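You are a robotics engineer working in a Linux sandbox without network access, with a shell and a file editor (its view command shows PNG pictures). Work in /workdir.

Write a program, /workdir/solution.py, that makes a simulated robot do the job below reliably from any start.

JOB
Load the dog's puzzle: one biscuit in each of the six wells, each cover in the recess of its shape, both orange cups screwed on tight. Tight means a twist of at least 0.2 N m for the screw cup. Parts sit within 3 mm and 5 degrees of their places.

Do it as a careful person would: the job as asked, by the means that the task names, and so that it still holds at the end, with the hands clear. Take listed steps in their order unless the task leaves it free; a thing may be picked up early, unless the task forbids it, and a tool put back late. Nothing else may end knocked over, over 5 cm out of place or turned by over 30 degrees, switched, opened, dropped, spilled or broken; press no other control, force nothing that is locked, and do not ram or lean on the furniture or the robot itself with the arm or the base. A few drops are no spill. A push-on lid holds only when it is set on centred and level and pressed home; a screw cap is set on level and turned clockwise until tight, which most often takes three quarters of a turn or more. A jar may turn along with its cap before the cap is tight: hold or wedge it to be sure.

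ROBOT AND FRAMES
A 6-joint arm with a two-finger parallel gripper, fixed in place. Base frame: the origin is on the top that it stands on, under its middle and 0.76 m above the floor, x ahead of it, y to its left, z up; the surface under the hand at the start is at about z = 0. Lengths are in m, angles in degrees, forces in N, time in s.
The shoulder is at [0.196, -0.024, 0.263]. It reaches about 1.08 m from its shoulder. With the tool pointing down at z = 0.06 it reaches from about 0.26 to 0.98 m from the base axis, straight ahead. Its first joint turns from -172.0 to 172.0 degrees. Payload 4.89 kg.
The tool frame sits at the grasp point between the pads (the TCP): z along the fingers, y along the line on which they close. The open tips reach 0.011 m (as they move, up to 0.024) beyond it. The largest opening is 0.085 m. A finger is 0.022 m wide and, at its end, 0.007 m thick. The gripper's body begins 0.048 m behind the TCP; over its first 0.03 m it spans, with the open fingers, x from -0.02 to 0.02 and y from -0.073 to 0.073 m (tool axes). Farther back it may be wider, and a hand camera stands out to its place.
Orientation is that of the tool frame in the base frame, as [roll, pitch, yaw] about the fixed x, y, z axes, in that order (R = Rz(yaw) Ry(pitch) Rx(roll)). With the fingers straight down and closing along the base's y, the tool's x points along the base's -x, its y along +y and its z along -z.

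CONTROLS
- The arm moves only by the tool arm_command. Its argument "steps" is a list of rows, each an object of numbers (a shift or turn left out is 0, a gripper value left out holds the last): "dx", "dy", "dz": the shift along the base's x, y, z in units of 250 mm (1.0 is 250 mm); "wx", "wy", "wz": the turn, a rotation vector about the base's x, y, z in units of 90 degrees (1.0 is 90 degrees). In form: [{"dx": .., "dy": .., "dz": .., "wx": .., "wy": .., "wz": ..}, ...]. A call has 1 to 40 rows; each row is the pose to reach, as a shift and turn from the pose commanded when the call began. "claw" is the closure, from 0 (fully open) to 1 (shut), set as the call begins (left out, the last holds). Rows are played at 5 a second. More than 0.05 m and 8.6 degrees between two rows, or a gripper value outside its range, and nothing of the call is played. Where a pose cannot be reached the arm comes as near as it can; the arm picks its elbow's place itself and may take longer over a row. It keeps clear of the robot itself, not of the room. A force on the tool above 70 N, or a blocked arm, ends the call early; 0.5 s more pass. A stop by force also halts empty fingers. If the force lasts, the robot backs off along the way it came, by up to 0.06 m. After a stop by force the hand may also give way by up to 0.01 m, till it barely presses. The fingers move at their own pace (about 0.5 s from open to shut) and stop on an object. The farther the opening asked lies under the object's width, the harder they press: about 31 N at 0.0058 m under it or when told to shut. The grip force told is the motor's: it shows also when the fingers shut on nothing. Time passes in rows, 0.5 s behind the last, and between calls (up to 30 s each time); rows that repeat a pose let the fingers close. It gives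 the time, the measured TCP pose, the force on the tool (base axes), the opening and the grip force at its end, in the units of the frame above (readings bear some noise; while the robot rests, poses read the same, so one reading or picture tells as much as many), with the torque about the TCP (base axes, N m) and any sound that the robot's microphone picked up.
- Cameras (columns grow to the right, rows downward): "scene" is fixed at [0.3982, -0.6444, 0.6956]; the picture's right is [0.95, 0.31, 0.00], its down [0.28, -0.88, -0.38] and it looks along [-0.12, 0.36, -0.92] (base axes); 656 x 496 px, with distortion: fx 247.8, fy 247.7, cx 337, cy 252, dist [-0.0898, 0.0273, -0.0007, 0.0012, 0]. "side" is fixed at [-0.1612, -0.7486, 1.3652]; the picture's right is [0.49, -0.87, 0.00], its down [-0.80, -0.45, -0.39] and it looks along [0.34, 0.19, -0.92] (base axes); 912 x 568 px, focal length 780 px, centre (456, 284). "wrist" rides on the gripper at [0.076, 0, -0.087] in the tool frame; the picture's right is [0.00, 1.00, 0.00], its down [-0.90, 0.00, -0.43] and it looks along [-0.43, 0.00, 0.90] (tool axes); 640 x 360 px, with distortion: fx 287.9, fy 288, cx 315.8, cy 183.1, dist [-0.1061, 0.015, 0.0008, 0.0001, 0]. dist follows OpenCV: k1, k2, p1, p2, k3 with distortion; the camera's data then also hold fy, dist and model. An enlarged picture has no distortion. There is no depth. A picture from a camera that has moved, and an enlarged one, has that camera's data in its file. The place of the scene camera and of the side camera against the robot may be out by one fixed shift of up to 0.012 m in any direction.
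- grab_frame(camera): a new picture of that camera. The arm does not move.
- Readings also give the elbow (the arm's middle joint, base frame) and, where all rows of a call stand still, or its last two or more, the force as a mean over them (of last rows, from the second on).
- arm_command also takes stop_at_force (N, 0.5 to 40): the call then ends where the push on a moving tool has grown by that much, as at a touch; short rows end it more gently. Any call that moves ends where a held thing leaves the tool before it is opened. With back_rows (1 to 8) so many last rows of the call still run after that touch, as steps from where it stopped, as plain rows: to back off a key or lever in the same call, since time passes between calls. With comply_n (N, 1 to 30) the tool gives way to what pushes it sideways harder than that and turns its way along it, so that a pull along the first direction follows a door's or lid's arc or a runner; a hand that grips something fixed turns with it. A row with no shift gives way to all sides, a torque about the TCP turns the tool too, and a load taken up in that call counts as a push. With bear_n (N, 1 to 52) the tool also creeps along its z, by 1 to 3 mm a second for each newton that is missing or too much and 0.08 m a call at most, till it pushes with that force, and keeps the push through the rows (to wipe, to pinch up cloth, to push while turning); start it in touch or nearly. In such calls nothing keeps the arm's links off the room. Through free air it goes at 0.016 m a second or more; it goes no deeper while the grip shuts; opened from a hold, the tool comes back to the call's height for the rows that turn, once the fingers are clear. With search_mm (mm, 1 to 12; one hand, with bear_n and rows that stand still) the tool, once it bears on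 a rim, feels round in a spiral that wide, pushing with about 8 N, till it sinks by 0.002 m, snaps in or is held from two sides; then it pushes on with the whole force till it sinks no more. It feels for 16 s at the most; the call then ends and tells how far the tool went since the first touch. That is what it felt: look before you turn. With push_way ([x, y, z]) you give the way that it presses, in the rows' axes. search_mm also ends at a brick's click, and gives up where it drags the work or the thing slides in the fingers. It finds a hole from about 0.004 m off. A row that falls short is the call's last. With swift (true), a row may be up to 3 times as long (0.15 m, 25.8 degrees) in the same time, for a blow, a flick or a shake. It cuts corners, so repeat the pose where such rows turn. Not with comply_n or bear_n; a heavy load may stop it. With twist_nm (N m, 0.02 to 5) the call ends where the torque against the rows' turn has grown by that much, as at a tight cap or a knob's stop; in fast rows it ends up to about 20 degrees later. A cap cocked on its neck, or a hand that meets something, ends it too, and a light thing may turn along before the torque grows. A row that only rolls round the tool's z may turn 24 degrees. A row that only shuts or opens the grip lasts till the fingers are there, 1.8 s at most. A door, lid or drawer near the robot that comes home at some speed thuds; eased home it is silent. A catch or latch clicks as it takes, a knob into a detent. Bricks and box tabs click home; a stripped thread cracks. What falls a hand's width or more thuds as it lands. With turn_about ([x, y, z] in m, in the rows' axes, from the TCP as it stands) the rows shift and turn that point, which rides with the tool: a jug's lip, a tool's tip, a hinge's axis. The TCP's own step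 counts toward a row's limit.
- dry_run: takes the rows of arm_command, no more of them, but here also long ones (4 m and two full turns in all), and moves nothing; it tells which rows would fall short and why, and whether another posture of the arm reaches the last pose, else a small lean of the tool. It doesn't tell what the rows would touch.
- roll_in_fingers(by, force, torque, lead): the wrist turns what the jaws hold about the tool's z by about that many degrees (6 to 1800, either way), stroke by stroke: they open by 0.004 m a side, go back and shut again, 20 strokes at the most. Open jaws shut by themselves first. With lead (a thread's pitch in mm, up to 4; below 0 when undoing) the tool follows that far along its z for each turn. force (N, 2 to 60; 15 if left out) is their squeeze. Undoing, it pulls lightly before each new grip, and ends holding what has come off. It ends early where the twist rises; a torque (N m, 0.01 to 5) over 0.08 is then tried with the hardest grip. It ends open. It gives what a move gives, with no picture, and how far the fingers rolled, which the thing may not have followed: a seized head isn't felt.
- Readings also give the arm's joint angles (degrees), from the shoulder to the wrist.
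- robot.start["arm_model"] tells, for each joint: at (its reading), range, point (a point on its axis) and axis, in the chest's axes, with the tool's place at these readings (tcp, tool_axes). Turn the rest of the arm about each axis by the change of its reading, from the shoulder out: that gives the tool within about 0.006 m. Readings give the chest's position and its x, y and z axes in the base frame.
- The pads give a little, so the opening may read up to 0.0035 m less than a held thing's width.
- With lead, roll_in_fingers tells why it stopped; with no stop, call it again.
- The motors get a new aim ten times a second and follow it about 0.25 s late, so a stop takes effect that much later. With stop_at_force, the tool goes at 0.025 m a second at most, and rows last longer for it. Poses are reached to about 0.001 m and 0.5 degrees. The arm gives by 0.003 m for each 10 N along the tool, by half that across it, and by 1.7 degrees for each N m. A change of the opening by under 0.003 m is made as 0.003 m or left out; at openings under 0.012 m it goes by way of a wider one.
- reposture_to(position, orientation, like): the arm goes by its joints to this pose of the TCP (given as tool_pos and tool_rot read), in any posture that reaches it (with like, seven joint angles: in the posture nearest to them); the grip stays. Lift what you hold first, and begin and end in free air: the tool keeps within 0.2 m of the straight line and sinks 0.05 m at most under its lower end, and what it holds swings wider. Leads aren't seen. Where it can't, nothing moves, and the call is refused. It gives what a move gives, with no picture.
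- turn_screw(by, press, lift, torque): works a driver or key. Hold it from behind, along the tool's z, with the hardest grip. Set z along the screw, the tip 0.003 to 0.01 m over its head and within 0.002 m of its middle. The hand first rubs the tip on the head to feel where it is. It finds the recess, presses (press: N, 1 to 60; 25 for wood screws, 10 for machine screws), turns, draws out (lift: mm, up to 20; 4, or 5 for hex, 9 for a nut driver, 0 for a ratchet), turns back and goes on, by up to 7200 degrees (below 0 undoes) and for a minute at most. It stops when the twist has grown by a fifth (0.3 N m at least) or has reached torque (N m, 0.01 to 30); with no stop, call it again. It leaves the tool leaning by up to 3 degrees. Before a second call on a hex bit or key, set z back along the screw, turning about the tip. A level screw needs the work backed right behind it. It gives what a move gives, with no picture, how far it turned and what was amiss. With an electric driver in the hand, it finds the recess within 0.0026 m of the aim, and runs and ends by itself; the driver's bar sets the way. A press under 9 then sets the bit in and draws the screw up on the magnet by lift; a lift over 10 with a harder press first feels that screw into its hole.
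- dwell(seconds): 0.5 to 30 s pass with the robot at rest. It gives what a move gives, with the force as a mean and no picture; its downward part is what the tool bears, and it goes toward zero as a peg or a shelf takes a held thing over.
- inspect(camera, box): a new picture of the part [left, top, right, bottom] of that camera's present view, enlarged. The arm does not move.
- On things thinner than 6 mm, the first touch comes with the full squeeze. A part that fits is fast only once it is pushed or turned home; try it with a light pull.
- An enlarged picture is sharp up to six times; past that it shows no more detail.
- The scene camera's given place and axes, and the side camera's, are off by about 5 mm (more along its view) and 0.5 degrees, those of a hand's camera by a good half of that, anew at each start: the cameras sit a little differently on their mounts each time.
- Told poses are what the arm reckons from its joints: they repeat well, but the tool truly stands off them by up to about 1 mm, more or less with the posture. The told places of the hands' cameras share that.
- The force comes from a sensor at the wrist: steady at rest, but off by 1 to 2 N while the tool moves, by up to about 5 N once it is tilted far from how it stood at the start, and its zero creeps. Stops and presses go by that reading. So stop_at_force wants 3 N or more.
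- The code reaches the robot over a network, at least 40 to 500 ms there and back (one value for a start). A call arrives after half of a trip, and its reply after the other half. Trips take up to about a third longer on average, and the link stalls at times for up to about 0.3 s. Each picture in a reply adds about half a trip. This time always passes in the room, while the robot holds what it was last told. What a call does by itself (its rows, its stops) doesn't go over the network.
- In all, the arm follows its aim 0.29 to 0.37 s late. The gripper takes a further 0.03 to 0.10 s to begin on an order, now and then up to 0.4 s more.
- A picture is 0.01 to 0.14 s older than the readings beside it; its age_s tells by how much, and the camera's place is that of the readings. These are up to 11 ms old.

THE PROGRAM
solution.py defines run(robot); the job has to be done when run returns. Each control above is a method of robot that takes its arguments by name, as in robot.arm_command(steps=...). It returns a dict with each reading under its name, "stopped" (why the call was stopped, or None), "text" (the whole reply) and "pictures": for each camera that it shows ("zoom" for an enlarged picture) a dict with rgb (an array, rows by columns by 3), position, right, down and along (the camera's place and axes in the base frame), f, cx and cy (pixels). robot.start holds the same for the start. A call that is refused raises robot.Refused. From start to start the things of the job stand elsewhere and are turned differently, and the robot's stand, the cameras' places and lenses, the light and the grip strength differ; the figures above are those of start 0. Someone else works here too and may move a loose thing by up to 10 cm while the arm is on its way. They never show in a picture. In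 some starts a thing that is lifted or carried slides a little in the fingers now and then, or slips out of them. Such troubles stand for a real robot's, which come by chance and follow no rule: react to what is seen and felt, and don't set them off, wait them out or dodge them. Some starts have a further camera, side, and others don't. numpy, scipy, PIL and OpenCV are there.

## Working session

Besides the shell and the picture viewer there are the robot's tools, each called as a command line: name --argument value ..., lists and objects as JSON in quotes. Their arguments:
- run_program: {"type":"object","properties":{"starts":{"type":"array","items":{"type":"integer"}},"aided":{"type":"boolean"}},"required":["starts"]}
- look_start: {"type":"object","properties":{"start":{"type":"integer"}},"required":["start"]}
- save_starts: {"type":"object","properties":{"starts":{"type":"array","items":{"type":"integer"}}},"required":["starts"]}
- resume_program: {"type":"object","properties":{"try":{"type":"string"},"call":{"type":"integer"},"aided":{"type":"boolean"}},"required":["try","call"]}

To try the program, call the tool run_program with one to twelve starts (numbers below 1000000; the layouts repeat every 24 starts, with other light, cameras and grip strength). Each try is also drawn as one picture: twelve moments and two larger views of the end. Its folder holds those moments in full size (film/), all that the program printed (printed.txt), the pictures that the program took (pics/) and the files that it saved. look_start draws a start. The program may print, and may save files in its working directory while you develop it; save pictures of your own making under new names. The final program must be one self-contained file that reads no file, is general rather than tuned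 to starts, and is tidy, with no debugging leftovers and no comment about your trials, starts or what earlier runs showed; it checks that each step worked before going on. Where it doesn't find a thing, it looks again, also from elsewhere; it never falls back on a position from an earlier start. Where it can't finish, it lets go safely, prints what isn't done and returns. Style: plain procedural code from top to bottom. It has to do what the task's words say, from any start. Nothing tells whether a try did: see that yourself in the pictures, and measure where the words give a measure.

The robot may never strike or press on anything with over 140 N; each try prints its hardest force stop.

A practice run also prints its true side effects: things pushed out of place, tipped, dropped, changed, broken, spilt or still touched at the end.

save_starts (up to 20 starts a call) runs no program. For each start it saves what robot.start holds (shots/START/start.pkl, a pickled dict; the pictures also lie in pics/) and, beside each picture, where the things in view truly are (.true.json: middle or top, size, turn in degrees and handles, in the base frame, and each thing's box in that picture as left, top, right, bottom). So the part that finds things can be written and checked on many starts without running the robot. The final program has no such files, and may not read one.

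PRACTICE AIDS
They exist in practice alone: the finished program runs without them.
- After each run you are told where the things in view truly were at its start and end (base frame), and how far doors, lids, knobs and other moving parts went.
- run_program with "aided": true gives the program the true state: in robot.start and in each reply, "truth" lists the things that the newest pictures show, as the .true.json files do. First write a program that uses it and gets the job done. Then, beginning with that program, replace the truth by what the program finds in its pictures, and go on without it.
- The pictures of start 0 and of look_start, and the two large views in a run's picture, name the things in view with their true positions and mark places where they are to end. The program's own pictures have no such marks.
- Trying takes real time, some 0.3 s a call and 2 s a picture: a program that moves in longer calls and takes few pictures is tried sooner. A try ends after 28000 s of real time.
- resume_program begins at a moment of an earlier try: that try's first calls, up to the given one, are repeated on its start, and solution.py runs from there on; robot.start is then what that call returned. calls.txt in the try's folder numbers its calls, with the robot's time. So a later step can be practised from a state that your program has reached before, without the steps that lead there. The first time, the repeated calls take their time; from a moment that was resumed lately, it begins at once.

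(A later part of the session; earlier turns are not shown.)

```bash
cd /workdir; cat src/a_geometry.py src/b_motion.py src/c_camera.py
```

```text
"""Loads the dog's puzzle: a biscuit in each well, four covers in their recesses, two cups screwed on.

Poses are 4 x 4 matrices in the base frame; a thing's pose is that of the middle of its underside.
Lengths are in metres and angles in degrees.
"""
from collections import namedtuple
from itertools import islice, product
from types import SimpleNamespace

import cv2
import numpy as np
from scipy.spatial.transform import Rotation

# What is known about the robot and the things on the table; filled in by run().
W = SimpleNamespace()

# ---------------------------------------------------------------- measures of the things

PUZZLE_TOP, NECK_TOP, LEDGE, WELL_FLOOR, WELL_RADIUS, NECK_RADIUS = 0.036, 0.048, 0.029, 0.009, 0.023, 0.0265
BOARD_TOP, BOARD_SIZES = 0.010, {"small board": (0.25, 0.20), "large board": (0.30, 0.21)}
PLATE_TOP, PLATE_RADIUS = 0.026, 0.13
WELLS = {"square": (-0.088, 0.045), "pentagon": (0.088, 0.045), "round": (-0.088, -0.045),
         "hexagon": (0.088, -0.045), "far neck": (0.0, 0.045), "near neck": (0.0, -0.045)}
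NECKS = ("far neck", "near neck")
COUNTS = {"biscuit": len(WELLS), "cup": len(NECKS)}
# Number of sides (0: a circle), apothem of the cover, apothem of the outline painted round its recess.
COVERS = {"square": (4, 0.0280, 0.0325), "pentagon": (5, 0.0280, 0.0325),
          "round": (0, 0.0300, 0.0346), "hexagon": (6, 0.0285, 0.0330)}
COVER_TOP, KNOB_TOP, KNOB_RADIUS = 0.009, 0.031, 0.0095
CUP_TOP, CUP_RADIUS, CUP_HOME, CUP_PITCH_MM = 0.023, 0.0295, 0.0365, 4
BISCUIT_TOP, LOBE_AT, LOBE_RADIUS, WAIST = 0.012, (0.0145, 0.005), 0.00575, 0.0065
# The instruction card leans back from its front edge: half width, lean, height, depth of its foot.
CARD_HALF, CARD_LEAN, CARD_TOP, CARD_FOOT = 0.21, 0.150, 0.265, 0.193


class Failed(Exception):
    """A step could not be done."""


class Missing(Failed):
    """A thing was looked for everywhere and not found."""


# ---------------------------------------------------------------- poses and solids

def shift(x=0.0, y=0.0, z=0.0):
    pose = np.eye(4)
    pose[:3, 3] = x, y, z
    return pose


def turn(x=0.0, y=0.0, z=0.0):
    """The pose turned by this rotation vector."""
    pose = np.eye(4)
    pose[:3, :3] = cv2.Rodrigues(np.radians([x, y, z]))[0]
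    return pose


def inverse(pose):
    return np.linalg.inv(pose)


def apply(pose, points):
    return np.asarray(points) @ pose[:3, :3].T + pose[:3, 3]


def unit(vectors):
    return vectors / (np.linalg.norm(vectors, axis=-1, keepdims=True) + 1e-12)


def turn_between(a, b):
    """The rotation vector, in the base's axes, that takes pose a's axes to pose b's."""
    return Rotation.from_matrix(b[:3, :3] @ a[:3, :3].T).as_rotvec(degrees=True)


def angle_between(a, b):
    return np.linalg.norm(turn_between(a, b))


def distance(a, b):
    return np.linalg.norm(a[:3, 3] - b[:3, 3])


def tilt_of(pose):
    return np.degrees(np.arccos(np.clip(pose[2, 2], -1, 1)))


def levelled(pose):
    """The pose turned the shortest way till its z points straight up."""
    axis = unit(np.cross(pose[:3, 2], [0, 0, 1]) + [1e-9, 0, 0])
    level = turn(*(axis * tilt_of(pose))) @ pose
    level[:3, 3] = pose[:3, 3]
    return level


def side_normals(sides):
    """Outward normals of a regular polygon with one side facing -y."""
    angles = np.radians(np.arange(sides) * 360 / sides - 90)
    return np.c_[np.cos(angles), np.sin(angles), np.zeros(sides)]


def prism(sides, apothem, bottom, top, at=(0.0, 0.0)):
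    """A convex solid as rows (normal, offset): inside, normal . point + offset is below 0 for all rows."""
    normals = side_normals(sides or 16)
    walls = np.c_[normals, -apothem - normals[:, :2] @ at]
    return np.vstack([walls, [0, 0, 1, -top], [0, 0, -1, bottom]])


def box(left, right, front, back, bottom, top):
    return np.c_[np.vstack([-np.eye(3), np.eye(3)]), [left, front, bottom, -right, -back, -top]]


def slab(size, top, corner):
    """A board with cut corners."""
    half = np.array(size) / 2
    reach = half.sum() * 0.7071 - 0.4142 * corner
    cuts = [[0.7071 * sx, 0.7071 * sy, 0, -reach] for sx, sy in product((-1, 1), repeat=2)]
    return np.vstack([box(-half[0], half[0], -half[1], half[1], -1, top), cuts])


def placed(pose, solids):
    back = inverse(pose)
    return [solid @ back for solid in solids]


def gap_to(solid, points):
    """A lower bound of each point's distance from the solid; negative inside."""
    return (points @ solid[:, :3].T + solid[:, 3]).max(axis=-1)


def hidden(points, eye, solids, grow=0.0):
    """Which points have one of the solids between themselves and the eye."""
    covered = np.zeros(len(points), bool)
    for solid in solids:
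        start = points @ solid[:, :3].T + solid[:, 3] - grow
        rate = (eye @ solid[:, :3].T + solid[:, 3] - grow) - start
        crossing = -start / np.where(abs(rate) < 1e-12, 1e-12, rate)
        enter = np.where(rate < 0, crossing, 0).max(axis=1)
        leave = np.where(rate >= 0, crossing, 1).min(axis=1)
        covered |= np.maximum(enter, 0) < np.minimum(leave, 1)
    return covered


def part_solids(kind):
    if kind == "cup":
        return [prism(0, CUP_RADIUS, 0, CUP_TOP - 0.002)]
    if kind == "biscuit":
        lobes = [prism(0, LOBE_RADIUS - 0.0001, 0, BISCUIT_TOP, (sx * LOBE_AT[0], sy * LOBE_AT[1]))
                 for sx, sy in product((-1, 1), repeat=2)]
        return lobes + [box(-LOBE_AT[0], LOBE_AT[0], -WAIST, WAIST, 0, BISCUIT_TOP)]
    sides, apothem, _ = COVERS[kind]
    return [prism(sides, apothem - 0.0004 * (not sides), 0, COVER_TOP), prism(0, 0.0092, 0, KNOB_TOP - 0.001)]


def prop_solid(name):
    return prism(0, PLATE_RADIUS, -1, PLATE_TOP) if name == "plate" else slab(BOARD_SIZES[name], BOARD_TOP, 0.018)


def puzzle_solids():
    necks = [prism(0, NECK_RADIUS, 0, NECK_TOP, WELLS[name]) for name in NECKS]
    return [slab((0.28, 0.195), PUZZLE_TOP, 0.022)] + necks


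def card_solid():
    """The wedge that the card and its foot fill; its pose is that of the middle of its front edge."""
    front = unit(np.array([0, -CARD_TOP, CARD_LEAN]))
    back = unit(np.array([0, CARD_TOP, CARD_FOOT - CARD_LEAN]))
    return np.vstack([box(-CARD_HALF, CARD_HALF, -0.002, CARD_FOOT, -1, CARD_TOP),
                      [*front, -0.002], [*back, -back[1] * CARD_FOOT]])


# ---------------------------------------------------------------- the arm and the hand

POINTING_DOWN = np.diag([-1.0, 1.0, -1.0, 1.0])
FULL_OPENING, HALF_FINGER = 0.085, 0.011
# What the hand carries passes at this height, over everything that can stand on the puzzle.
CARRY_HEIGHT = 0.067
CAMERA_AT = np.array([0.076, 0.0, -0.087])
STAND = [box(-0.115, 0.155, -0.218, 0.13, 0.064, 0.1), box(-0.1, 0.1, -0.17, 0.1, -1, 0.1),
         prism(0, 0.03, 0, 1.5, (-0.08, -0.175))]


def arm_measures(start):
    """Link lengths and offsets of the arm, from the model that the robot gives."""
    model = start["arm_model"]
    points = np.array(model["point"]) + start["chest position"]
    tcp = np.array(model["tcp"]) + start["chest position"]
    left, along = np.array(model["axis"][1]), np.array(model["tool_axes"][2])
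    side = (points - points[0]) @ left
    in_plane = points - np.outer(side, left)
    tool = (tcp - points[5]) @ along
    return SimpleNamespace(
        axis=points[0], shoulder_side=side[1], wrist_side=side[5], tool=tool,
        upper=np.linalg.norm(in_plane[3] - in_plane[1]), fore=np.linalg.norm(in_plane[4] - in_plane[3]),
        wrist=np.linalg.norm(tcp - tool * along - points[5]))


def posture_of(pose):
    """First joint, reach and height of the TCP, the tool's two leans, and the last joint."""
    wrist = pose[:3, 3] - W.arm.tool * pose[:3, 2] - W.arm.axis
    aside = np.arcsin(min(1.0, W.arm.wrist_side / np.hypot(wrist[0], wrist[1])))
    swing = np.degrees(np.arctan2(wrist[1], wrist[0]) - aside)
    back = turn(z=-swing) @ shift(*-W.arm.axis)
    lean = back @ pose @ POINTING_DOWN
    pitch, roll, spin = np.degrees([np.arctan2(lean[0, 2], lean[2, 2]), -np.arcsin(lean[1, 2]),
                                    np.arctan2(lean[1, 0], lean[1, 1])])
    return np.array([swing, lean[0, 3], pose[2, 3], pitch, roll, -spin])


def pose_of(posture):
    swing, reach, height, pitch, roll, spin = posture
    pose = turn(y=pitch) @ turn(x=roll) @ turn(z=-spin) @ POINTING_DOWN
    pose[:3, 3] = reach, W.arm.wrist_side + W.arm.tool * pose[1, 2], height
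    return shift(W.arm.axis[0], W.arm.axis[1]) @ turn(z=swing) @ pose


def wrist_turn(pose):
    """How far the last joint has to turn from where it is to reach the pose."""
    return abs(posture_of(pose)[5] - posture_of(W.tool)[5])


def arm_spheres(pose):
    """Rows (x, y, z, radius) that fill the upper arm and the forearm, or None where the pose is out of reach."""
    arm = W.arm
    swing, _, _, pitch, roll, spin = posture_of(pose)
    frame = shift(*arm.axis) @ turn(z=swing)
    hub = apply(inverse(frame), pose[:3, 3] - arm.tool * pose[:3, 2])
    bend = hub - arm.wrist * turn(y=pitch)[:3, 0]
    span = np.hypot(bend[0], bend[2])
    folded = (span ** 2 - arm.upper ** 2 - arm.fore ** 2) / (2 * arm.upper * arm.fore)
    if not (-0.93 < folded < 0.975 and bend[0] > 0.03 and abs(spin) < 171 and abs(roll) < 65):
        return None
    rise = np.arctan2(bend[2], bend[0]) + np.arccos((span ** 2 + arm.upper ** 2 - arm.fore ** 2)
                                                    / (2 * span * arm.upper))
    elbow = arm.upper * np.array([np.cos(rise), 0, np.sin(rise)])
    left = np.array([0, arm.shoulder_side, 0])
    links = [([*(0.6 * left), 0.083], [*(1.1 * left), 0.083], 4),
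             ([*left, 0.07], [*(elbow / 2 + left), 0.058], 7),
             ([*(elbow / 2 + left), 0.058], [*(elbow + left), 0.07], 7),
             ([*elbow, 0.046], [bend[0], 0.005, bend[2], 0.046], 14),
             ([bend[0], -0.02, bend[2], 0.052], [*bend, 0.052], 6),
             ([*bend, 0.052], [*hub, 0.052], 4)]
    spheres = np.vstack([np.linspace(*link) for link in links])
    spheres[:, :3] = apply(frame, spheres[:, :3])
    return spheres[:18], spheres[18:]


def tip_reach(opening):
    """How far the finger tips stand out beyond the TCP; they swing on an arc as they close."""
    return np.sqrt(0.0575 ** 2 - (opening / 2 - 0.0055) ** 2) - 0.033


def hand_spheres(opening):
    """Rows (x, y, z, radius) on the fingers and in the gripper's body, in the tool frame."""
    tip = tip_reach(opening)
    rows = [(x * (HALF_FINGER + 0.06 * up), side * (opening / 2 + out * (0.007 + 0.47 * up)), tip - up,
             0.001 + 0.08 * up)
            for side, x, out, up in product((-1, 1), (-1, -0.5, 0, 0.5, 1), (0, 1),
                                            (0, 0.005, 0.011, 0.02, 0.03, 0.04, 0.05))]
    knuckle = max(opening / 2 + 0.012, 0.042)
    rows += [(0, side * knuckle, z, 0.026) for side, z in product((-1, 0, 1), (tip - 0.068, -0.075))]
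    rows += [(0, 0, -z, 0.052) for z in (0.10, 0.13, 0.16, 0.19, 0.22, 0.26)]
    rows += [(0.082, 0, -0.10, 0.034), (0.055, 0, -0.11, 0.02), (-0.045, 0, -0.12, 0.035)]
    return np.array(rows)


def hand_solids(opening):
    """The fingers and their links as the hand camera sees them, in the tool frame."""
    tip, half = tip_reach(opening), opening / 2
    finger = np.vstack([box(-0.0125, 0.0125, half, 1, tip - 0.06, tip),
                        [0, 0.905, 0.425, -0.905 * (half + 0.008) - 0.425 * tip]])
    link = box(-0.02, 0.02, half + 0.002, max(half + 0.033, 0.064), -0.1, tip - 0.036)
    mirror = [1, -1, 1, 1]
    return [finger, link, finger * mirror, link * mirror, box(-0.02, 0.02, -0.06, 0.06, -0.1, -0.03)]


def card_solids():
    return [] if W.card is None else placed(W.card, [card_solid()])


def fixed_solids():
    """The table, the stand, the card with what stands behind it, the boards and the plate."""
    solids = [np.array([[0, 0, 1, 0]])] + STAND + card_solids()
    if W.card is not None:
        solids += placed(W.card, [box(-0.25, 0.32, CARD_FOOT, 0.45, -1, 0.19)])
    for name, pose in W.props.items():
        solids += placed(pose, [prop_solid(name)])
    return solids


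def obstacles(but=None):
    solids = fixed_solids()
    if W.puzzle is not None:
        solids += placed(W.puzzle, puzzle_solids())
    for part in W.parts:
        if part is not but and part is not W.held and part.score > 0.35:
            solids += placed(part.pose, part_solids(part.kind))
    return solids


def clearance(pose, spheres, solids):
    """The least gap between the solids and the arm with these tool-frame spheres; -1 if out of reach."""
    arm = arm_spheres(pose)
    if arm is None:
        return -1.0
    upper, fore = arm
    points, radii = np.vstack([apply(pose, spheres[:, :3]), fore[:, :3]]), np.r_[spheres[:, 3], fore[:, 3]]
    gaps = [(gap_to(solid, points) - radii).min() for solid in solids]
    # The shoulder cannot keep its distance from the card till that is slid aside.
    radii = upper[:, 3] - 0.01 * (np.arange(len(upper)) < 4)
    return min(gaps + [(gap_to(solid, upper[:, :3]) - radii).min() for solid in card_solids()])


def moving_spheres(opening):
    """The hand together with what it holds."""
    spheres = hand_spheres(opening)
    if W.held is None:
        return spheres
    rim = apply(W.grip, EDGES[W.held.kind][::3, :3])
    return np.vstack([spheres, np.c_[rim, np.full(len(rim), 0.001)]])


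# ---------------------------------------------------------------- moving

def note(reply, aim=None):
    """Keeps a reply's readings. Where the tool has reached its aim, the aim is truer than the noisy reading."""
    W.reply, W.opening = reply, reply["opening"]
    W.reading = shift(*reply["tool_pos"])
    W.reading[:3, :3] = Rotation.from_euler("xyz", reply["tool_rot"], degrees=True).as_matrix()
    arrived = aim is not None and not reply["stopped"] and distance(aim, W.reading) < 0.002
    W.tool = aim if arrived and angle_between(aim, W.reading) < 0.7 else W.reading
    if W.held is not None and reply["grasp_force"] < 1:
        kind = W.held.kind
        let_fall()
        raise Failed(f"the {kind} slipped out of the fingers")
    if any(words in (reply["stopped"] or "") for words in ("passed its limit", "blocked")):
        raise Failed("the hand met something hard")


def forget(part):
    W.parts = [other for other in W.parts if other is not part]


def let_fall():
    """Notes that the held part has left the fingers and lies somewhere below them."""
    forget(W.held)
    W.held, W.unsure_at, W.strays = None, (W.tool @ W.grip)[:3, 3] * [1, 1, 0], W.strays + 1


def rows_through(poses):
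    """Rows for the robot. Past half a turn the rotation vector goes on growing rather than flip round."""
    rows, spin = [], np.zeros(3)
    for pose in poses:
        short = turn_between(W.tool, pose)
        spin = min(short, short - 360 * unit(short), key=lambda other: np.linalg.norm(other - spin))
        values = np.r_[(pose[:3, 3] - W.tool[:3, 3]) / 0.25, spin / 90]
        rows.append(dict(zip(("dx", "dy", "dz", "wx", "wy", "wz"), values.tolist())))
    return rows


def line(start, goal, step=0.03, degrees=7.0):
    """Poses along the straight way from start (left out) to goal."""
    spin = turn_between(start, goal)
    count = int(max(1, np.ceil(distance(start, goal) / step), np.ceil(np.linalg.norm(spin) / degrees)))
    poses = []
    for share in np.arange(1, count + 1) / count:
        pose = turn(*(share * spin)) @ start
        pose[:3, 3] = start[:3, 3] + share * (goal[:3, 3] - start[:3, 3])
        poses.append(pose)
    return poses


def sweep(start, goal):
    """Poses from one posture (left out) to another, with the arm swinging about its first joint."""
    change = abs(goal - start)
    length = np.radians(change[0]) * max(start[1], goal[1]) + np.hypot(change[1], change[2]) + 0.004 * change[4]
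    spin = abs(goal[0] - start[0] - goal[5] + start[5]) + change[3] + change[4]
    count = int(max(1, np.ceil(length / 0.035), np.ceil(spin / 7)))
    return [pose_of(start + (goal - start) * (index + 1) / count) for index in range(count)]


def claw_for(opening):
    return float(np.clip(1 - opening / FULL_OPENING, 0, 1))


def follow(poses, **options):
    """Plays the poses and lets the arm settle; tells whether it was not stopped on the way."""
    poses = list(poses) + [poses[-1]] * 2
    for first in range(0, len(poses), 36):
        batch = poses[first:first + 36]
        note(W.robot.arm_command(steps=rows_through(batch), **options), batch[-1])
        if W.reply["stopped"] or "out of reach" in W.reply["text"]:
            return False
    return True


def set_opening(opening):
    note(W.robot.arm_command(steps=[{}] * 5, claw=claw_for(opening)), W.tool)


def rise(height):
    follow(line(W.tool, shift(z=height) @ W.tool, 0.015))


def feel_to(goal, force=5.0):
    """Creeps to the goal; tells whether something was touched on the way."""
    return not follow(line(W.tool, goal, 0.003, 2.0), stop_at_force=force)


def plan_route(goal, opening):
    """A clear way to the goal, as low as it can be, or None."""
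    spheres, solids = moving_spheres(opening), obstacles()
    if clearance(goal, spheres, solids) < 0:
        return None
    start, end = posture_of(W.tool), posture_of(goal)
    least = min(0.004, clearance(W.tool, spheres, solids) - 0.001, clearance(goal, spheres, solids) - 0.001)
    lowest = CARRY_HEIGHT + spheres[:, 2].max()
    routes = [[start, end]] if distance(W.tool, goal) < 0.03 or min(start[2], end[2]) > lowest else []
    for height in lowest + np.array([0, 0.02, 0.06, 0.13, 0.21, 0.29]):
        up, over = start.copy(), end.copy()
        up[2], over[2] = max(height, start[2]), max(height, end[2])
        turned, unturned = np.r_[up[:3], over[3:]], np.r_[over[:3], up[3:]]
        routes += [[start, up, over, end], [start, up, turned, over, end], [start, up, unturned, over, end]]
    for route in routes:
        poses = [pose for a, b in zip(route, route[1:]) if abs(a - b).max() > 1e-6 for pose in sweep(a, b)]
        if all(clearance(pose, spheres, solids) > least for pose in poses):
            return poses or [goal]
    return None


def robot_accepts(poses):
    """Asks the robot whether it can pass through these poses."""
    chosen = poses[::-(len(poses) // 30 + 1)][::-1]
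    return "would fall short" not in W.robot.dry_run(steps=rows_through(chosen))["text"]


def travel(goal, opening=None, then=()):
    """Goes to the goal by a clear way, if there is one and the poses in `then` can be reached from it."""
    route = plan_route(goal, W.opening if opening is None else opening)
    if route is None or not robot_accepts(route + list(then)):
        return False
    follow(route, **({} if opening is None else {"claw": claw_for(opening)}))
    return distance(W.tool, goal) < 0.005


# ---------------------------------------------------------------- pictures

def make_view(picture):
    """A picture of the hand camera, whose steady place also tells best where the tool stands."""
    told = shift(*picture["position"])
    told[:3, :3] = np.array([picture["right"], picture["down"], picture["along"]]).T
    W.mountings.append(inverse(W.reading) @ told)
    W.tool = told @ inverse(np.mean(W.mountings, axis=0))
    smooth = cv2.GaussianBlur(picture["rgb"].astype(np.float32), (0, 0), 0.8)
    return SimpleNamespace(
        told=told, camera=told @ W.mount_error, image=np.log(smooth + 12), size=np.array(smooth.shape[1::-1]),
        focal=np.array([picture["f"], picture.get("fy", picture["f"])]), dist=picture.get("dist", np.zeros(5)),
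        centre=np.array([picture["cx"], picture["cy"]]), hand=placed(W.tool, hand_solids(W.opening)))


def project(view, points):
    """Pixels of base-frame points; what lies far outside the view lands far outside the picture."""
    local = (points - view.camera[:3, 3]) @ view.camera[:3, :3]
    depth = np.maximum(local[..., 2], 1e-6)
    x, y = local[..., 0] / depth, local[..., 1] / depth
    k1, k2, p1, p2, _ = view.dist
    r2 = np.minimum(x * x + y * y, 3.0)
    radial = 1 + k1 * r2 + k2 * r2 * r2
    bent = np.stack([x * radial + 2 * p1 * x * y + p2 * (r2 + 2 * x * x),
                     y * radial + 2 * p2 * x * y + p1 * (r2 + 2 * y * y)], axis=-1)
    return np.clip(bent * view.focal + view.centre, -9999, 9999)


def in_picture(view, pixels, margin=2):
    return ((pixels > margin) & (pixels < view.size - 1 - margin)).all(axis=-1)


def sample(image, pixels):
    return cv2.remap(image, pixels.astype(np.float32), None, cv2.INTER_LINEAR, borderMode=cv2.BORDER_REPLICATE)


def snap():
    return make_view(W.robot.grab_frame(camera="wrist")["pictures"]["wrist"])


def snap_close(point, radius):
    """An enlarged picture of the hand camera round a point."""
    lens = SimpleNamespace(**{**vars(W.lens), "camera": W.tool @ np.mean(W.mountings, axis=0) @ W.mount_error})
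    middle = project(lens, point)
    half = min(lens.focal[1] * radius / np.linalg.norm(point - lens.camera[:3, 3]), lens.size[1] / 2 - 2)
    half = half * lens.size / lens.size[1]
    middle = np.clip(middle, half, lens.size - half)
    window = [int(value) for value in np.r_[middle - half, middle + half]]
    return make_view(W.robot.inspect(camera="wrist", box=window)["pictures"]["zoom"])


def look_at(point, span, slant=(0, 0, -1), facing=None, strictness=1.0):
    """Brings the hand camera to `span` from the point, looking as nearly along `slant` as it can.

    With `facing`, the picture's downward direction is to be that one.
    """
    ray = unit(np.array([-0.26, 0, 0.97]))
    swing = np.degrees(np.arctan2(point[1] - W.arm.axis[1], point[0] - W.arm.axis[0]))
    choices = []
    for spin, pitch, roll in product(range(0, 360, 30), (-45, -30, -15, 0, 15, 30), (-30, -15, 0, 15, 30, 45)):
        pose = turn(z=swing) @ turn(y=pitch, x=roll) @ turn(z=spin) @ POINTING_DOWN
        pose[:3, 3] = point - pose[:3, :3] @ (CAMERA_AT + span * ray)
        askew = np.degrees(np.arccos(np.clip(pose[:3, :3] @ ray @ unit(np.array(slant, float)), -1, 1)))
        cost = strictness * askew + 0.3 * np.hypot(pitch, roll) + 0.06 * wrist_turn(pose)
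        choices.append((cost + (0 if facing is None else 40 * (1 + pose[:3, 0] @ facing)), pose))
    opening = W.opening if W.held else FULL_OPENING
    spheres, solids, screens = moving_spheres(opening), obstacles(), STAND + card_solids()
    clear = (pose for _, pose in sorted(choices, key=lambda choice: choice[0])
             if clearance(pose, spheres, solids) > 0.01
             and not hidden(point[None], apply(pose, CAMERA_AT), screens, -0.003))
    return any(travel(pose, None if W.held else opening) for pose in islice(clear, 8))
```

```bash
cd /workdir; cat src/d_fit.py src/g_card.py src/z_debug.py
```

```text
# ---------------------------------------------------------------- edge models
# A model has a row for each point on an edge: place (0:3), outward normal (3:6), when it shows (6),
# how far the thing's colour reaches inward (7), and which change of log colour to expect inward (8:11).

ALWAYS, FAR_SIDE, NEAR_SIDE = 0, 1, -1
ANY_CHANGE, LIGHTER, REDDER = np.zeros(3), np.full(3, 0.33), np.array([1.4, -2.2, 0.8])
TINTS = {"square": np.array([1.0, -1.4, 0.4]), "pentagon": np.array([-0.8, 0.9, -0.1]),
         "round": np.array([-0.3, 1.3, -1.0]), "hexagon": np.array([-0.7, 0.0, 0.7]),
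         "cup": np.array([1.3, 0.0, -0.9]), "biscuit": np.array([-1.0, 2.4, -0.4])}
SHEET = np.hypot(CARD_LEAN, CARD_TOP)
CARD_FACE = turn(x=np.degrees(np.arctan2(CARD_TOP, CARD_LEAN)))


def edge_rows(points, normals, height, change, shows=ALWAYS, depth=1.0):
    rows = np.tile([0, 0, height, 0, 0, 0, shows, depth, *change], (len(points), 1)).astype(float)
    rows[:, :2], rows[:, 3:5] = points, normals
    return rows


def circle(radius, count, at=(0.0, 0.0), first=0.0, last=360.0):
    angles = np.radians(first + (np.arange(count) + 0.5) / count * (last - first))
    normals = np.c_[np.cos(angles), np.sin(angles)]
    return at + radius * normals, normals


def outline(sides, apothem, at=(0.0, 0.0)):
    if not sides:
        return circle(apothem, 36, at)
    shares = np.tile(np.linspace(-0.85, 0.85, 36 // sides), sides) * np.tan(np.pi / sides)
    normals = np.repeat(side_normals(sides)[:, :2], 36 // sides, axis=0)
    return at + apothem * (normals + shares[:, None] * normals[:, ::-1] * [-1, 1]), normals


def rectangle(size, at=(0.0, 0.0)):
    points, normals = outline(4, 0.5)
    return at + points * size, normals


def biscuit_edges(rim, dot):
    quarter = np.vstack([
        edge_rows(*circle(LOBE_RADIUS, 8, LOBE_AT, -50, 155), BISCUIT_TOP, rim, depth=0.004),
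        edge_rows([[x, WAIST] for x in (0.001, 0.004, 0.007)], [0, 1], BISCUIT_TOP, rim, depth=0.004)])
    rows = [quarter * [sx, sy, 1, sx, sy, 1, 1, 1, 1, 1, 1] for sx, sy in product((-1, 1), repeat=2)]
    dots = [edge_rows(*circle(0.001, 4, (x, 0)), BISCUIT_TOP, dot, depth=0.001) for x in (-0.008, 0, 0.008)]
    return np.vstack(rows + dots)


def cover_edges(kind):
    sides, apothem, _ = COVERS[kind]
    return np.vstack([edge_rows(*outline(sides, apothem), COVER_TOP - 0.0003, TINTS[kind], FAR_SIDE, 0.008),
                      edge_rows(*outline(sides, apothem), 0.0003, TINTS[kind], NEAR_SIDE, 0.008),
                      edge_rows(*circle(KNOB_RADIUS, 24), KNOB_TOP - 0.001, -TINTS[kind], FAR_SIDE, 0.008)])


def cup_edges():
    dots = [edge_rows(*circle(0.0019, 4, at), CUP_TOP, -LIGHTER, depth=0.0019) for at in circle(0.012, 6)[0]]
    return np.vstack([edge_rows(*circle(CUP_RADIUS, 48), CUP_TOP - 0.002, TINTS["cup"] + LIGHTER / 2, FAR_SIDE, 0.008),
                      edge_rows(*circle(CUP_RADIUS, 24), 0.0005, TINTS["cup"], NEAR_SIDE, 0.008)] + dots)


def puzzle_edges():
    painted = [edge_rows(*outline(sides, apothem, WELLS[kind]), PUZZLE_TOP, TINTS[kind], depth=0.0017)
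               for kind, (sides, _, apothem) in COVERS.items()]
    mouths = [edge_rows(*circle(WELL_RADIUS, 24, WELLS[name]), NECK_TOP, -LIGHTER, NEAR_SIDE) for name in NECKS]
    return np.vstack(painted + mouths)


def card_edges():
    sheet = edge_rows(*rectangle((2 * CARD_HALF, SHEET), (0, SHEET / 2)), 0.0, 0.6 * LIGHTER, depth=0.004)
    sheet[:, :3], sheet[:, 3:6] = apply(CARD_FACE, sheet[:, :3]), apply(CARD_FACE, sheet[:, 3:6])
    foot = edge_rows(*rectangle((2 * CARD_HALF, CARD_FOOT), (0, CARD_FOOT / 2)), 0.002, 0.6 * LIGHTER)
    return np.vstack([sheet, foot[foot[:, 1] > 0.001]])


def puzzle_sketch():
    wells = [edge_rows(*circle(0.026, 6, at), PUZZLE_TOP, -LIGHTER) for at in WELLS.values()]
    return np.vstack([edge_rows(*rectangle((0.28, 0.195)), PUZZLE_TOP, LIGHTER)] + wells)


EDGES = {"biscuit": biscuit_edges(ANY_CHANGE, -LIGHTER), "sunk biscuit": biscuit_edges(2.5 * LIGHTER, -2.5 * LIGHTER),
         "cup": cup_edges(), **{kind: cover_edges(kind) for kind in COVERS},
         "puzzle": puzzle_edges(), "puzzle sketch": puzzle_sketch(), "card": card_edges(),
         "plate": edge_rows(*circle(PLATE_RADIUS, 36), PLATE_TOP, 0.4 * TINTS["hexagon"]),
         **{name: edge_rows(*rectangle(size), BOARD_TOP, REDDER) for name, size in BOARD_SIZES.items()}}


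# ---------------------------------------------------------------- fitting a model to pictures

# Which of x, y, z and the three turns a fit may change.
FLAT, RAISED, TILTED, FREE = np.array([[1, 1, 0, 0, 0, 1], [1, 1, 1, 0, 0, 1], [1, 1, 0, 1, 1, 1], [1, 1, 1, 1, 1, 1]])
SINKING, ROCKING, SLIDING = np.array([[0, 0, 1, 0, 0, 1], [1, 0, 0, 0, 1, 1], [1, 0, 1, 0, 1, 1]])


def pixel_size(view, points):
    return np.linalg.norm(points - view.camera[:3, 3], axis=-1) / view.focal[0]


def facing_right(edges, points, normals, view):
    """Which edge points lie on the side of the thing where they show against the background."""
    return edges[:, 6] * ((points - view.camera[:3, 3]) * normals).sum(axis=-1) >= 0


def strength(edges, change):
    """How strongly these changes of log colour (last axis) are the ones that the edges (next to last) expect."""
    return np.where(edges[:, 8:].any(axis=1), (change * edges[:, 8:]).sum(axis=-1),
                    0.6 * np.linalg.norm(change, axis=-1))


def unhidden(edges, pose, view, screens):
    points = apply(pose, edges[:, :3])
    return edges[~hidden(points, view.camera[:3, 3], view.hand + screens, 0.0005)]


def match(edges, poses, view, reach):
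    """For each pose: how well the view shows the edges within `reach`, summed, and how many lie in the view."""
    points = edges[:, :3] @ poses[:, :3, :3].transpose(0, 2, 1) + poses[:, None, :3, 3]
    normals = edges[:, 3:6] @ poses[:, :3, :3].transpose(0, 2, 1)
    reach = np.maximum(reach, 1.5 * pixel_size(view, poses[:, None, :3, 3]))
    inner = project(view, points - normals * np.minimum(reach, edges[:, 7])[..., None])
    outer = project(view, points + normals * reach[..., None])
    seen = in_picture(view, inner) & in_picture(view, outer) & facing_right(edges, points, normals, view)
    inside = sample(view.image, inner)
    shown = np.tanh(strength(edges, inside - sample(view.image, outer)) / 0.25)
    plain = ~edges[:, 8:].any(axis=1)
    if plain.any():
        # Where any change will do, the inside has to be of one colour, though shadows may dim it.
        unlike = inside[:, plain] - np.median(inside[:, plain], axis=1, keepdims=True)
        unlike -= 0.7 * unlike.mean(axis=-1, keepdims=True)
        shown[:, plain] *= 1.3 * np.exp(-(unlike ** 2).sum(axis=-1) / 0.03) - 0.3
    return (shown * seen).sum(axis=1), seen.sum(axis=1)


def scores(models, poses, views, reach):
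    """The mean match of each pose over the views; a pose that is little seen scores low."""
    results = []
    for first in range(0, len(poses), 4000):
        total, count = np.sum([match(edges, poses[first:first + 4000], view, reach)
                               for edges, view in zip(models, views) if len(edges)], axis=0)
        results.append(total / (count + 12))
    return np.concatenate(results)


def nudged(poses, steps):
    """The poses shifted and turned (in radians) about their own places, in the base's axes."""
    moved = np.broadcast_to(poses, (len(steps), 4, 4)).copy()
    moved[:, :3, :3] = Rotation.from_rotvec(steps[:, 3:]).as_matrix() @ moved[:, :3, :3]
    moved[:, :3, 3] += steps[:, :3]
    return moved


def pose_grid(pose, half, step, yaws):
    span = np.arange(-half, half + step / 2, step)
    return nudged(pose, np.array([[x, y, 0, 0, 0, np.radians(yaw)] for x, y, yaw in product(span, span, yaws)]))


def search(model, views, poses, spread, finest, free=FLAT, screens=()):
    """Breeds the best of the poses, ever more finely; gives the winner and its score."""
    edges = EDGES[model]
    size = np.linalg.norm(edges[:, :2], axis=1).max()
    models = [edges] * len(views)
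    while True:
        marks = scores(models, poses, views, spread)
        best = poses[np.argsort(-marks)[:12]]
        if spread <= finest:
            return best[0], marks.max()
        models = [unhidden(edges, best[0], view, list(screens)) for view in views]
        if not any(map(len, models)):
            return best[0], 0.0
        parents = best[np.arange(70 * free.sum()) % len(best)]
        steps = W.random.normal(size=(len(parents), 6)) * free * spread / [1.6, 1.6, 1.6, size, size, 1.6 * size]
        poses = np.vstack([best, nudged(parents, steps)])
        spread *= 0.75


def find_edges(edges, pose, view, reach):
    """Looks across each edge point for its edge; gives the points, the planes they belong in, and weights."""
    points, normals = apply(pose, edges[:, :3]), edges[:, 3:6] @ pose[:3, :3].T
    pixel = pixel_size(view, pose[:3, 3])
    offsets = np.linspace(-1, 1, 41) * (reach + 3 * pixel)
    pixels = project(view, points + offsets[:, None, None] * normals)
    seen = in_picture(view, pixels).all(axis=0) & facing_right(edges, points, normals, view)
    colours = sample(view.image, pixels)
    lag = int(np.clip(np.ceil(1.5 * pixel / (offsets[1] - offsets[0])), 2, 10))
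    slopes = strength(edges, colours[:-2 * lag] - colours[2 * lag:])
    offsets = offsets[lag:-lag, None]
    peak = (slopes * (1 - 0.5 * (offsets / offsets[-1]) ** 2)).argmax(axis=0)
    top = slopes[peak, np.arange(len(edges))]
    near = np.maximum(slopes - 0.6 * top, 0) * (abs(np.arange(len(offsets))[:, None] - peak) <= 2 * lag) + 1e-9
    found = points + normals * ((near * offsets).sum(axis=0) / near.sum(axis=0))[:, None]
    planes = unit(np.cross(np.cross(pose[:3, 2], normals), found - view.camera[:3, 3]))
    gaps = ((found - points) * planes).sum(axis=1)
    return points[seen], planes[seen], gaps[seen], np.clip(top / 0.15 - 0.25, 0, 1)[seen]


def refine(model, views, pose, reach, free=FLAT, screens=(), calibrate=False):
    """Moves the pose till its edges lie on those in the views; gives it and the share of edges that do.

    With `calibrate`, the hand camera's mounting error is solved for as well.
    """
    for reach in reach * np.array([1, 1, 0.6, 0.4, 0.25, 0.15, 0.15]):
        rows, wanted, hits = [np.zeros((0, 12))], [np.zeros(0)], [np.zeros(12)]
        for view in views:
            edges = unhidden(EDGES[model], pose, view, list(screens))
            if len(edges):
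                points, planes, gaps, trust = find_edges(edges, pose, view, reach)
                noise = 0.0002 + 0.5 * pixel_size(view, pose[:3, 3])
                weights = np.sqrt(trust / (1 + (gaps / (noise + 0.3 * reach)) ** 2) ** 2) / noise
                eye, axes = view.camera[:3, 3], view.camera[:3, :3]
                rows.append(weights[:, None] * np.c_[planes, np.cross(points - pose[:3, 3], planes),
                                                     -planes @ axes, -np.cross(points - eye, planes) @ axes])
                wanted.append(weights * gaps)
                hits.append((trust > 0.2) & (abs(gaps) < 2 * noise))
        rows = np.vstack(rows) * np.r_[free, [calibrate] * 6]
        stiffness = np.repeat([300, 10, 600, 700], 3) ** 2
        mounting = np.r_[np.zeros(6), W.mount_error[:3, 3], np.radians(turn_between(np.eye(4), W.mount_error))]
        step = np.linalg.solve(rows.T @ rows + np.diag(stiffness),
                               rows.T @ np.concatenate(wanted) - stiffness * mounting)
        pose = nudged(pose, step[None, :6])[0]
        if calibrate:
            W.mount_error = W.mount_error @ nudged(np.eye(4), step[None, 6:])[0]
            for view in views:
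                view.camera = view.told @ W.mount_error
    return pose, np.concatenate(hits).mean()


# ---------------------------------------------------------------- making room to work

# Nearer to the first joint than this, the arm is folded too tight to feel its way, or to turn a cup steadily.
NEAREST = {well: 0.357 if well in NECKS else 0.32 for well in WELLS}


def outlines_on_table():
    """Points round the boards and the parts that lie on the table."""
    things = [(part.pose, part.kind) for part in loose() if part.score > 0.45 and not on_puzzle(part.pose[:3, 3])]
    things += [(pose, name) for name, pose in W.props.items() if name != "plate"]
    return np.vstack([apply(pose, EDGES[name][:, :3]) for pose, name in things] + [W.arm.axis])


def shoulder_gap(card):
    """The least room between the card and the shoulder while the arm works round the puzzle."""
    middle = np.degrees(np.arctan2(W.puzzle[1, 3] - W.arm.axis[1], W.puzzle[0, 3] - W.arm.axis[0]))
    upper = np.vstack([arm_spheres(pose_of([swing, 0.5, 0.1, 0, 0, 0]))[0]
                       for swing in np.arange(max(-110, middle - 80), middle + 45, 3)])
    return (gap_to(placed(card, [card_solid()])[0], upper[:, :3]) - upper[:, 3]).min()


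def look_at_card():
    """Measures the card anew; it may have stayed behind on its slide, or turned."""
    middle = apply(W.card, [0, CARD_LEAN / 2, CARD_TOP / 2])
    poses = np.array([W.card @ shift(along, back) @ turn(z=yaw) for along, back, yaw
                      in product(np.linspace(-0.14, 0.14, 29), np.linspace(-0.02, 0.02, 5), range(-12, 13, 3))])
    views = [snap() for aside in (-0.25, 0.25)
             if look_at(middle, 0.42, W.card[:3, :3] @ [aside, 0.4, -1], facing=-W.card[:3, 1], strictness=0.7)]
    return bool(views) and spot_card(views, poses)


def outward(card):
    """1 if the card's x axis points away from the robot, else -1."""
    return np.sign((card[:3, 3] - W.arm.axis) @ card[:3, 0])


def slide_card(goal):
    """Pinches the card's top edge, as near its middle as the arm can, and slides the card to the goal."""
    for _ in range(3):
        if not look_at_card():
            continue
        if distance(W.card, goal) < 0.008:
            return
        card, way = W.card, goal[:3, 3] - W.card[:3, 3]
        for along, yaw in product(outward(card) * np.array([0, 0.045, 0.09]), (0, 180)):
            edge = card @ CARD_FACE @ shift(along, SHEET - 0.002, -0.0015)
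            pinch = edge @ turn(x=-90) @ turn(z=yaw) @ POINTING_DOWN
            if travel(pinch @ shift(z=-0.045), 0.035, then=[pinch, shift(*way) @ pinch]):
                if not feel_to(pinch, 3.0):
                    set_opening(0.0)
                    feel_to(shift(*way) @ W.tool, 10.0)
                    W.card = shift(*(W.tool - pinch)[:2, 3]) @ card
                    set_opening(0.035)
                follow(line(W.tool, W.tool @ shift(z=-0.06), 0.015))
                break
    if not look_at_card() or distance(W.card, goal) > 0.02:
        print("The card could not be slid to its place.")


def make_room():
    """Where the shoulder would sweep through the card, slides the card aside; it goes back at the end."""
    if W.card is None or shoulder_gap(W.card) > 0.002:
        return
    survey(max(lookouts()[:2], key=np.linalg.norm), 0.36, props=True)
    look_at_card()
    things = np.vstack([outlines_on_table(), apply(W.puzzle, EDGES["puzzle sketch"][:, :3])])
    for back in (0.004, 0.012, 0.022):
        goals = [W.card @ shift(outward(W.card) * along, back) for along in np.arange(0.01, 0.155, 0.005)]
        goal = next((goal for goal in goals if shoulder_gap(goal) > 0.012), goals[-1])
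        if gap_to(placed(goal, [card_solid()])[0], things).min() > 0.008:
            break
    W.card_home = W.card
    slide_card(goal)


def put_card_back():
    if W.card_home is not None:
        slide_card(W.card_home)


def range_of(well, puzzle):
    return np.linalg.norm((apply(puzzle, [*WELLS[well], 0]) - W.arm.axis)[:2])


def puzzle_can_slide(goal):
    """Whether the puzzle's way to the goal is clear, with room left for the hand beside the card."""
    things, rim = outlines_on_table(), EDGES["puzzle sketch"][:, :3] * [1, 1, 0]
    least = min(0.008, gap_to_puzzle(things).min() - 0.001)
    return all(gap_to(placed(pose, puzzle_solids())[0], things).min() > least
               and all(gap_to(solid, apply(pose, rim)).min() > 0.02 for solid in STAND + card_solids())
               for pose in line(W.puzzle, goal, 0.02))


def slide_puzzle(goal):
    """Slides the puzzle to the goal by the neck that is farther from the robot."""
    neck = max(NECKS, key=lambda neck: range_of(neck, W.puzzle))
    look_into(neck)
    pose = reach_over(well_pose(neck, BY_NECK.height), BY_NECK.opening, unit((goal - W.puzzle)[:3, 3]))
    if not feel_to(pose) and squeeze(BY_NECK):
        grip = inverse(W.tool) @ W.puzzle
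        feel_to(shift(z=W.puzzle[2, 3] - goal[2, 3]) @ goal @ inverse(grip), 25.0)
        set_puzzle(W.tool @ grip)
    set_opening(BY_NECK.opening)
    draw_back()
    look_into(neck)


def bring_in_reach(well):
    """If this well is too near the robot, slides the puzzle out as little as will do for all wells."""
    def cost(goal):
        too_near = max(NEAREST[name] - range_of(name, goal) for name in WELLS)
        return 20 * max(0.0, too_near) + distance(goal, W.puzzle) + 0.001 * angle_between(goal, W.puzzle)

    if range_of(well, W.puzzle) > NEAREST[well] - 0.009:
        return
    goals = sorted(pose_grid(W.puzzle, 0.13, 0.01, range(-20, 21, 5)), key=cost)
    goal = next(filter(puzzle_can_slide, goals), W.puzzle)
    if distance(goal, W.puzzle) > 0.005:
        if W.puzzle_home is None:
            W.puzzle_home = W.puzzle
        slide_puzzle(goal)


def put_puzzle_back():
    home, W.puzzle_home = W.puzzle_home, None
    if home is not None and puzzle_can_slide(home):
        slide_puzzle(home)




# ---- development harness (not part of the final program)
import pickle as _pk, time as _time
np.set_printoptions(precision=1, suppress=True, linewidth=220)
_log = open("log.txt", "w"); _depth = [0]; _dump = []; _truth = {}
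def _f(x):
    if isinstance(x, np.ndarray) and x.shape == (4, 4):
        return f"<{x[0,3]*1e3:.1f} {x[1,3]*1e3:.1f} {x[2,3]*1e3:.1f} y{np.degrees(np.arctan2(x[1,0],x[0,0])):.1f} t{min(tilt_of(x),180-tilt_of(x)):.1f}>"
    if isinstance(x, np.ndarray): return str(x * 1e3) if x.size < 7 else f"arr{x.shape}"
    if isinstance(x, (float, np.floating)): return f"{x:.4g}"
    if isinstance(x, SimpleNamespace): return f"{x.kind}{_f(x.pose)}s{x.score:.2f}" if hasattr(x, "kind") else f"v{getattr(x,'n','')}"
    if isinstance(x, Hold): return {BY_ENDS: "ends", BY_CORNERS: "corners", BY_WAIST: "waist", BY_KNOB: "knob"}.get(x, "cup")
    if isinstance(x, (tuple, list)): return "(" + ",".join(map(_f, x[:8])) + ")"
    return "fn" if callable(x) else str(x)
def _w(*a): print(" " * _depth[0], *a, file=_log, flush=True)
def _wrap(name, quiet_in=(), short=None, silent=False):
    g = globals()[name]
    def f(*a, **k):
        mute = silent or any(n in _stack for n in quiet_in)
        if not mute and short is None: _w(f"[{W.reply.get('t',0) if hasattr(W,'reply') else 0:.0f}s #{_calls[0]}]", name, *map(_f, a))
        _stack.append(name); _depth[0] += 1
        try: r = g(*a, **k)
        except Failed as e:
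            if not mute and not getattr(e, "told", 0): _w("FAILED", name, e); e.told = 1
            raise
        finally: _stack.pop(); _depth[0] -= 1
        if not mute and short is not None: _w(name, short(a, r))
        elif not mute and r is not None: _w(" ->", name, _f(r))
        return r
    globals()[name] = f
_stack = []; _calls = [0]; _CAP = [1500]
def _true_held():
    if not _truth.get("t") or W.held is None: return ""
    c = apply(W.tool @ W.grip, [0, 0, {"biscuit": .006, "cup": .0115}.get(W.held.kind, .0155)])
    t = min(_truth["t"], key=lambda t: np.linalg.norm(np.array(t["centre"]) - c))
    return f"TRUE {t['name']} d{(np.array(t['centre']) - c) * 1e3} tilt {t.get('tilt')} yaw {t.get('yaw')} est {_f(W.tool @ W.grip)}"
for _n in "find_scene make_room slide_card calibrate_camera survey load_biscuit fit_cover screw_cup take line_up find_puzzle_again twist_tight slide_puzzle drag_clear".split(): _wrap(_n)
for _n in "parts_in note_props check_puzzle".split(): _wrap(_n, silent=True)
_wrap("search", ("parts_in", "note_props", "check_grip"), lambda a, r: f"{a[0]} {_f(a[1])} {_f(r)}")
_wrap("refine", ("parts_in",), lambda a, r: f"{a[0]} {_f(r)}")
_wrap("note_parts", (), lambda a, r: " ".join(f"{p.kind[:3]}({p.pose[0,3]*1e3:.0f},{p.pose[1,3]*1e3:.0f} {p.score:.2f})" for p in W.parts if not p.well))
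_wrap("approach", (), lambda a, r: f"{_f(r)} {r and posture_of(r[1])}")
_wrap("look_at", (), lambda a, r: f"{r} {posture_of(W.tool)}")
_wrap("holds_biscuit", (), lambda a, r: f"{a[0]} {r}")
def _true_near(p, r=0.045):
    return " ".join(f"[{t['name']} {(apply(inverse(p), t['centre']) * 1e3).round()} tilt {t.get('tilt')} z {t.get('foot_top_z')}]" for t in _truth.get("t", [])
                    if t["name"] not in ("dog puzzle", "leaflet") and "board" not in t["name"] and np.linalg.norm(np.array(t["centre"][:2]) - p[:2, 3]) < r)
_wrap("biscuit_in", (), lambda a, r: f"{a[0]} {r and round(r.score, 2)} {_true_near(well_pose(a[0], 0))}")
_wrap("touch", (), lambda a, r: f"{_f(a[0])} {_f(a[1]) if len(a) > 1 else ''} -> {r*1e3:.1f}")
_wrap("measure_part", (), lambda a, r: f"{r}")
_wrap("top_over", (), lambda a, r: f"{a[0]} {r*1e3:.1f}")
_wrap("feel_to", (), lambda a, r: f"{r} goal {_f(a[0])} at {_f(W.tool)} F {W.reply['wrist_force']}")
_wrap("check_grip", (), lambda a, r: f"grip {_f(W.grip)} {W.opening} {_true_held()}")
_wrap("set_opening", (), lambda a, r: f"{a[0]:.4f} -> {W.opening} {W.reply['grasp_force']}N")
_mv = make_view
def make_view(picture):
    v = _mv(picture); v.n = _calls[0]
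    _dump.append(dict(n=v.n, stack=list(_stack), pic={k: x for k, x in picture.items() if k != "rgb"}, tool=W.tool, opening=W.opening,
                      he=W.mount_error, puzzle=W.puzzle, card=W.card, props=dict(W.props), grip=W.grip.copy() if W.held else None, white=getattr(W, "white", None),
                      held=W.held.kind if W.held else None, parts=[(p.kind, p.pose, p.score, p.well) for p in W.parts], truth=_truth.get("t")))
    return v
_SKIP = ("t:", "tool_rot", "joint", "elbow", "chest", "wrist_force", "picture")
class _Robot:
    def __init__(s, r): s.r = r; s.start = r.start; s.Refused = r.Refused
    def __getattr__(s, n):
        def f(**k):
            _calls[0] += 1
            if W.reply.get("t", 0) > _CAP[0]: raise RuntimeError("dev time cap")
            try: r = getattr(s.r, n)(**k)
            except s.Refused as e: _w("REFUSED", n, e); raise
            if r.get("truth"): _truth["t"] = r["truth"]
            tx = " ".join(l for l in r["text"].split("\n") if not l.startswith(_SKIP))
            hp = [l for l in r["text"].split("\n") if "hardest press" in l]
            if hp and hp != _truth.get("hp"):
                _truth["hp"] = hp; _w("!! PRESS", f"#{_calls[0]}", n, hp, "joints", r.get("joint angles"), "from", W.reply.get("joint angles"), r["tool_pos"], _stack); print("PRESS", hp)
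            if n == "roll_in_fingers" or "search_mm" in k: _w("!!", f"#{_calls[0]}", n, tx[:700])
            elif "bear_n" in k: _w("bear", r["tool_pos"], r["tool_rot"][2], r["moment"], r.get("mean force"), r["stopped"] or "")
            elif (r.get("stopped") and "as was asked" not in r["stopped"]) or "out of reach" in tx or "sound" in tx or "thud" in tx or "heard" in tx:
                _w("!!", f"#{_calls[0]}", n, tx[:400])
            if n == "dry_run" and "would fall short" in r["text"]: _w("dry:", r["text"][:130].replace("\n", " "))
            return r
        return f
_run = run
def run(robot):
    t0, c0 = _time.time(), _time.process_time()
    try: _run(_Robot(robot))
    except RuntimeError as e: print(e)
    finally:
        _w("END", f"robot {W.reply.get('t')} real {_time.time() - t0:.0f} cpu {_time.process_time() - c0:.0f} calls {_calls[0]} pics {len(_dump)}")
        _pk.dump(_dump, open("dump.pkl", "wb"))
```

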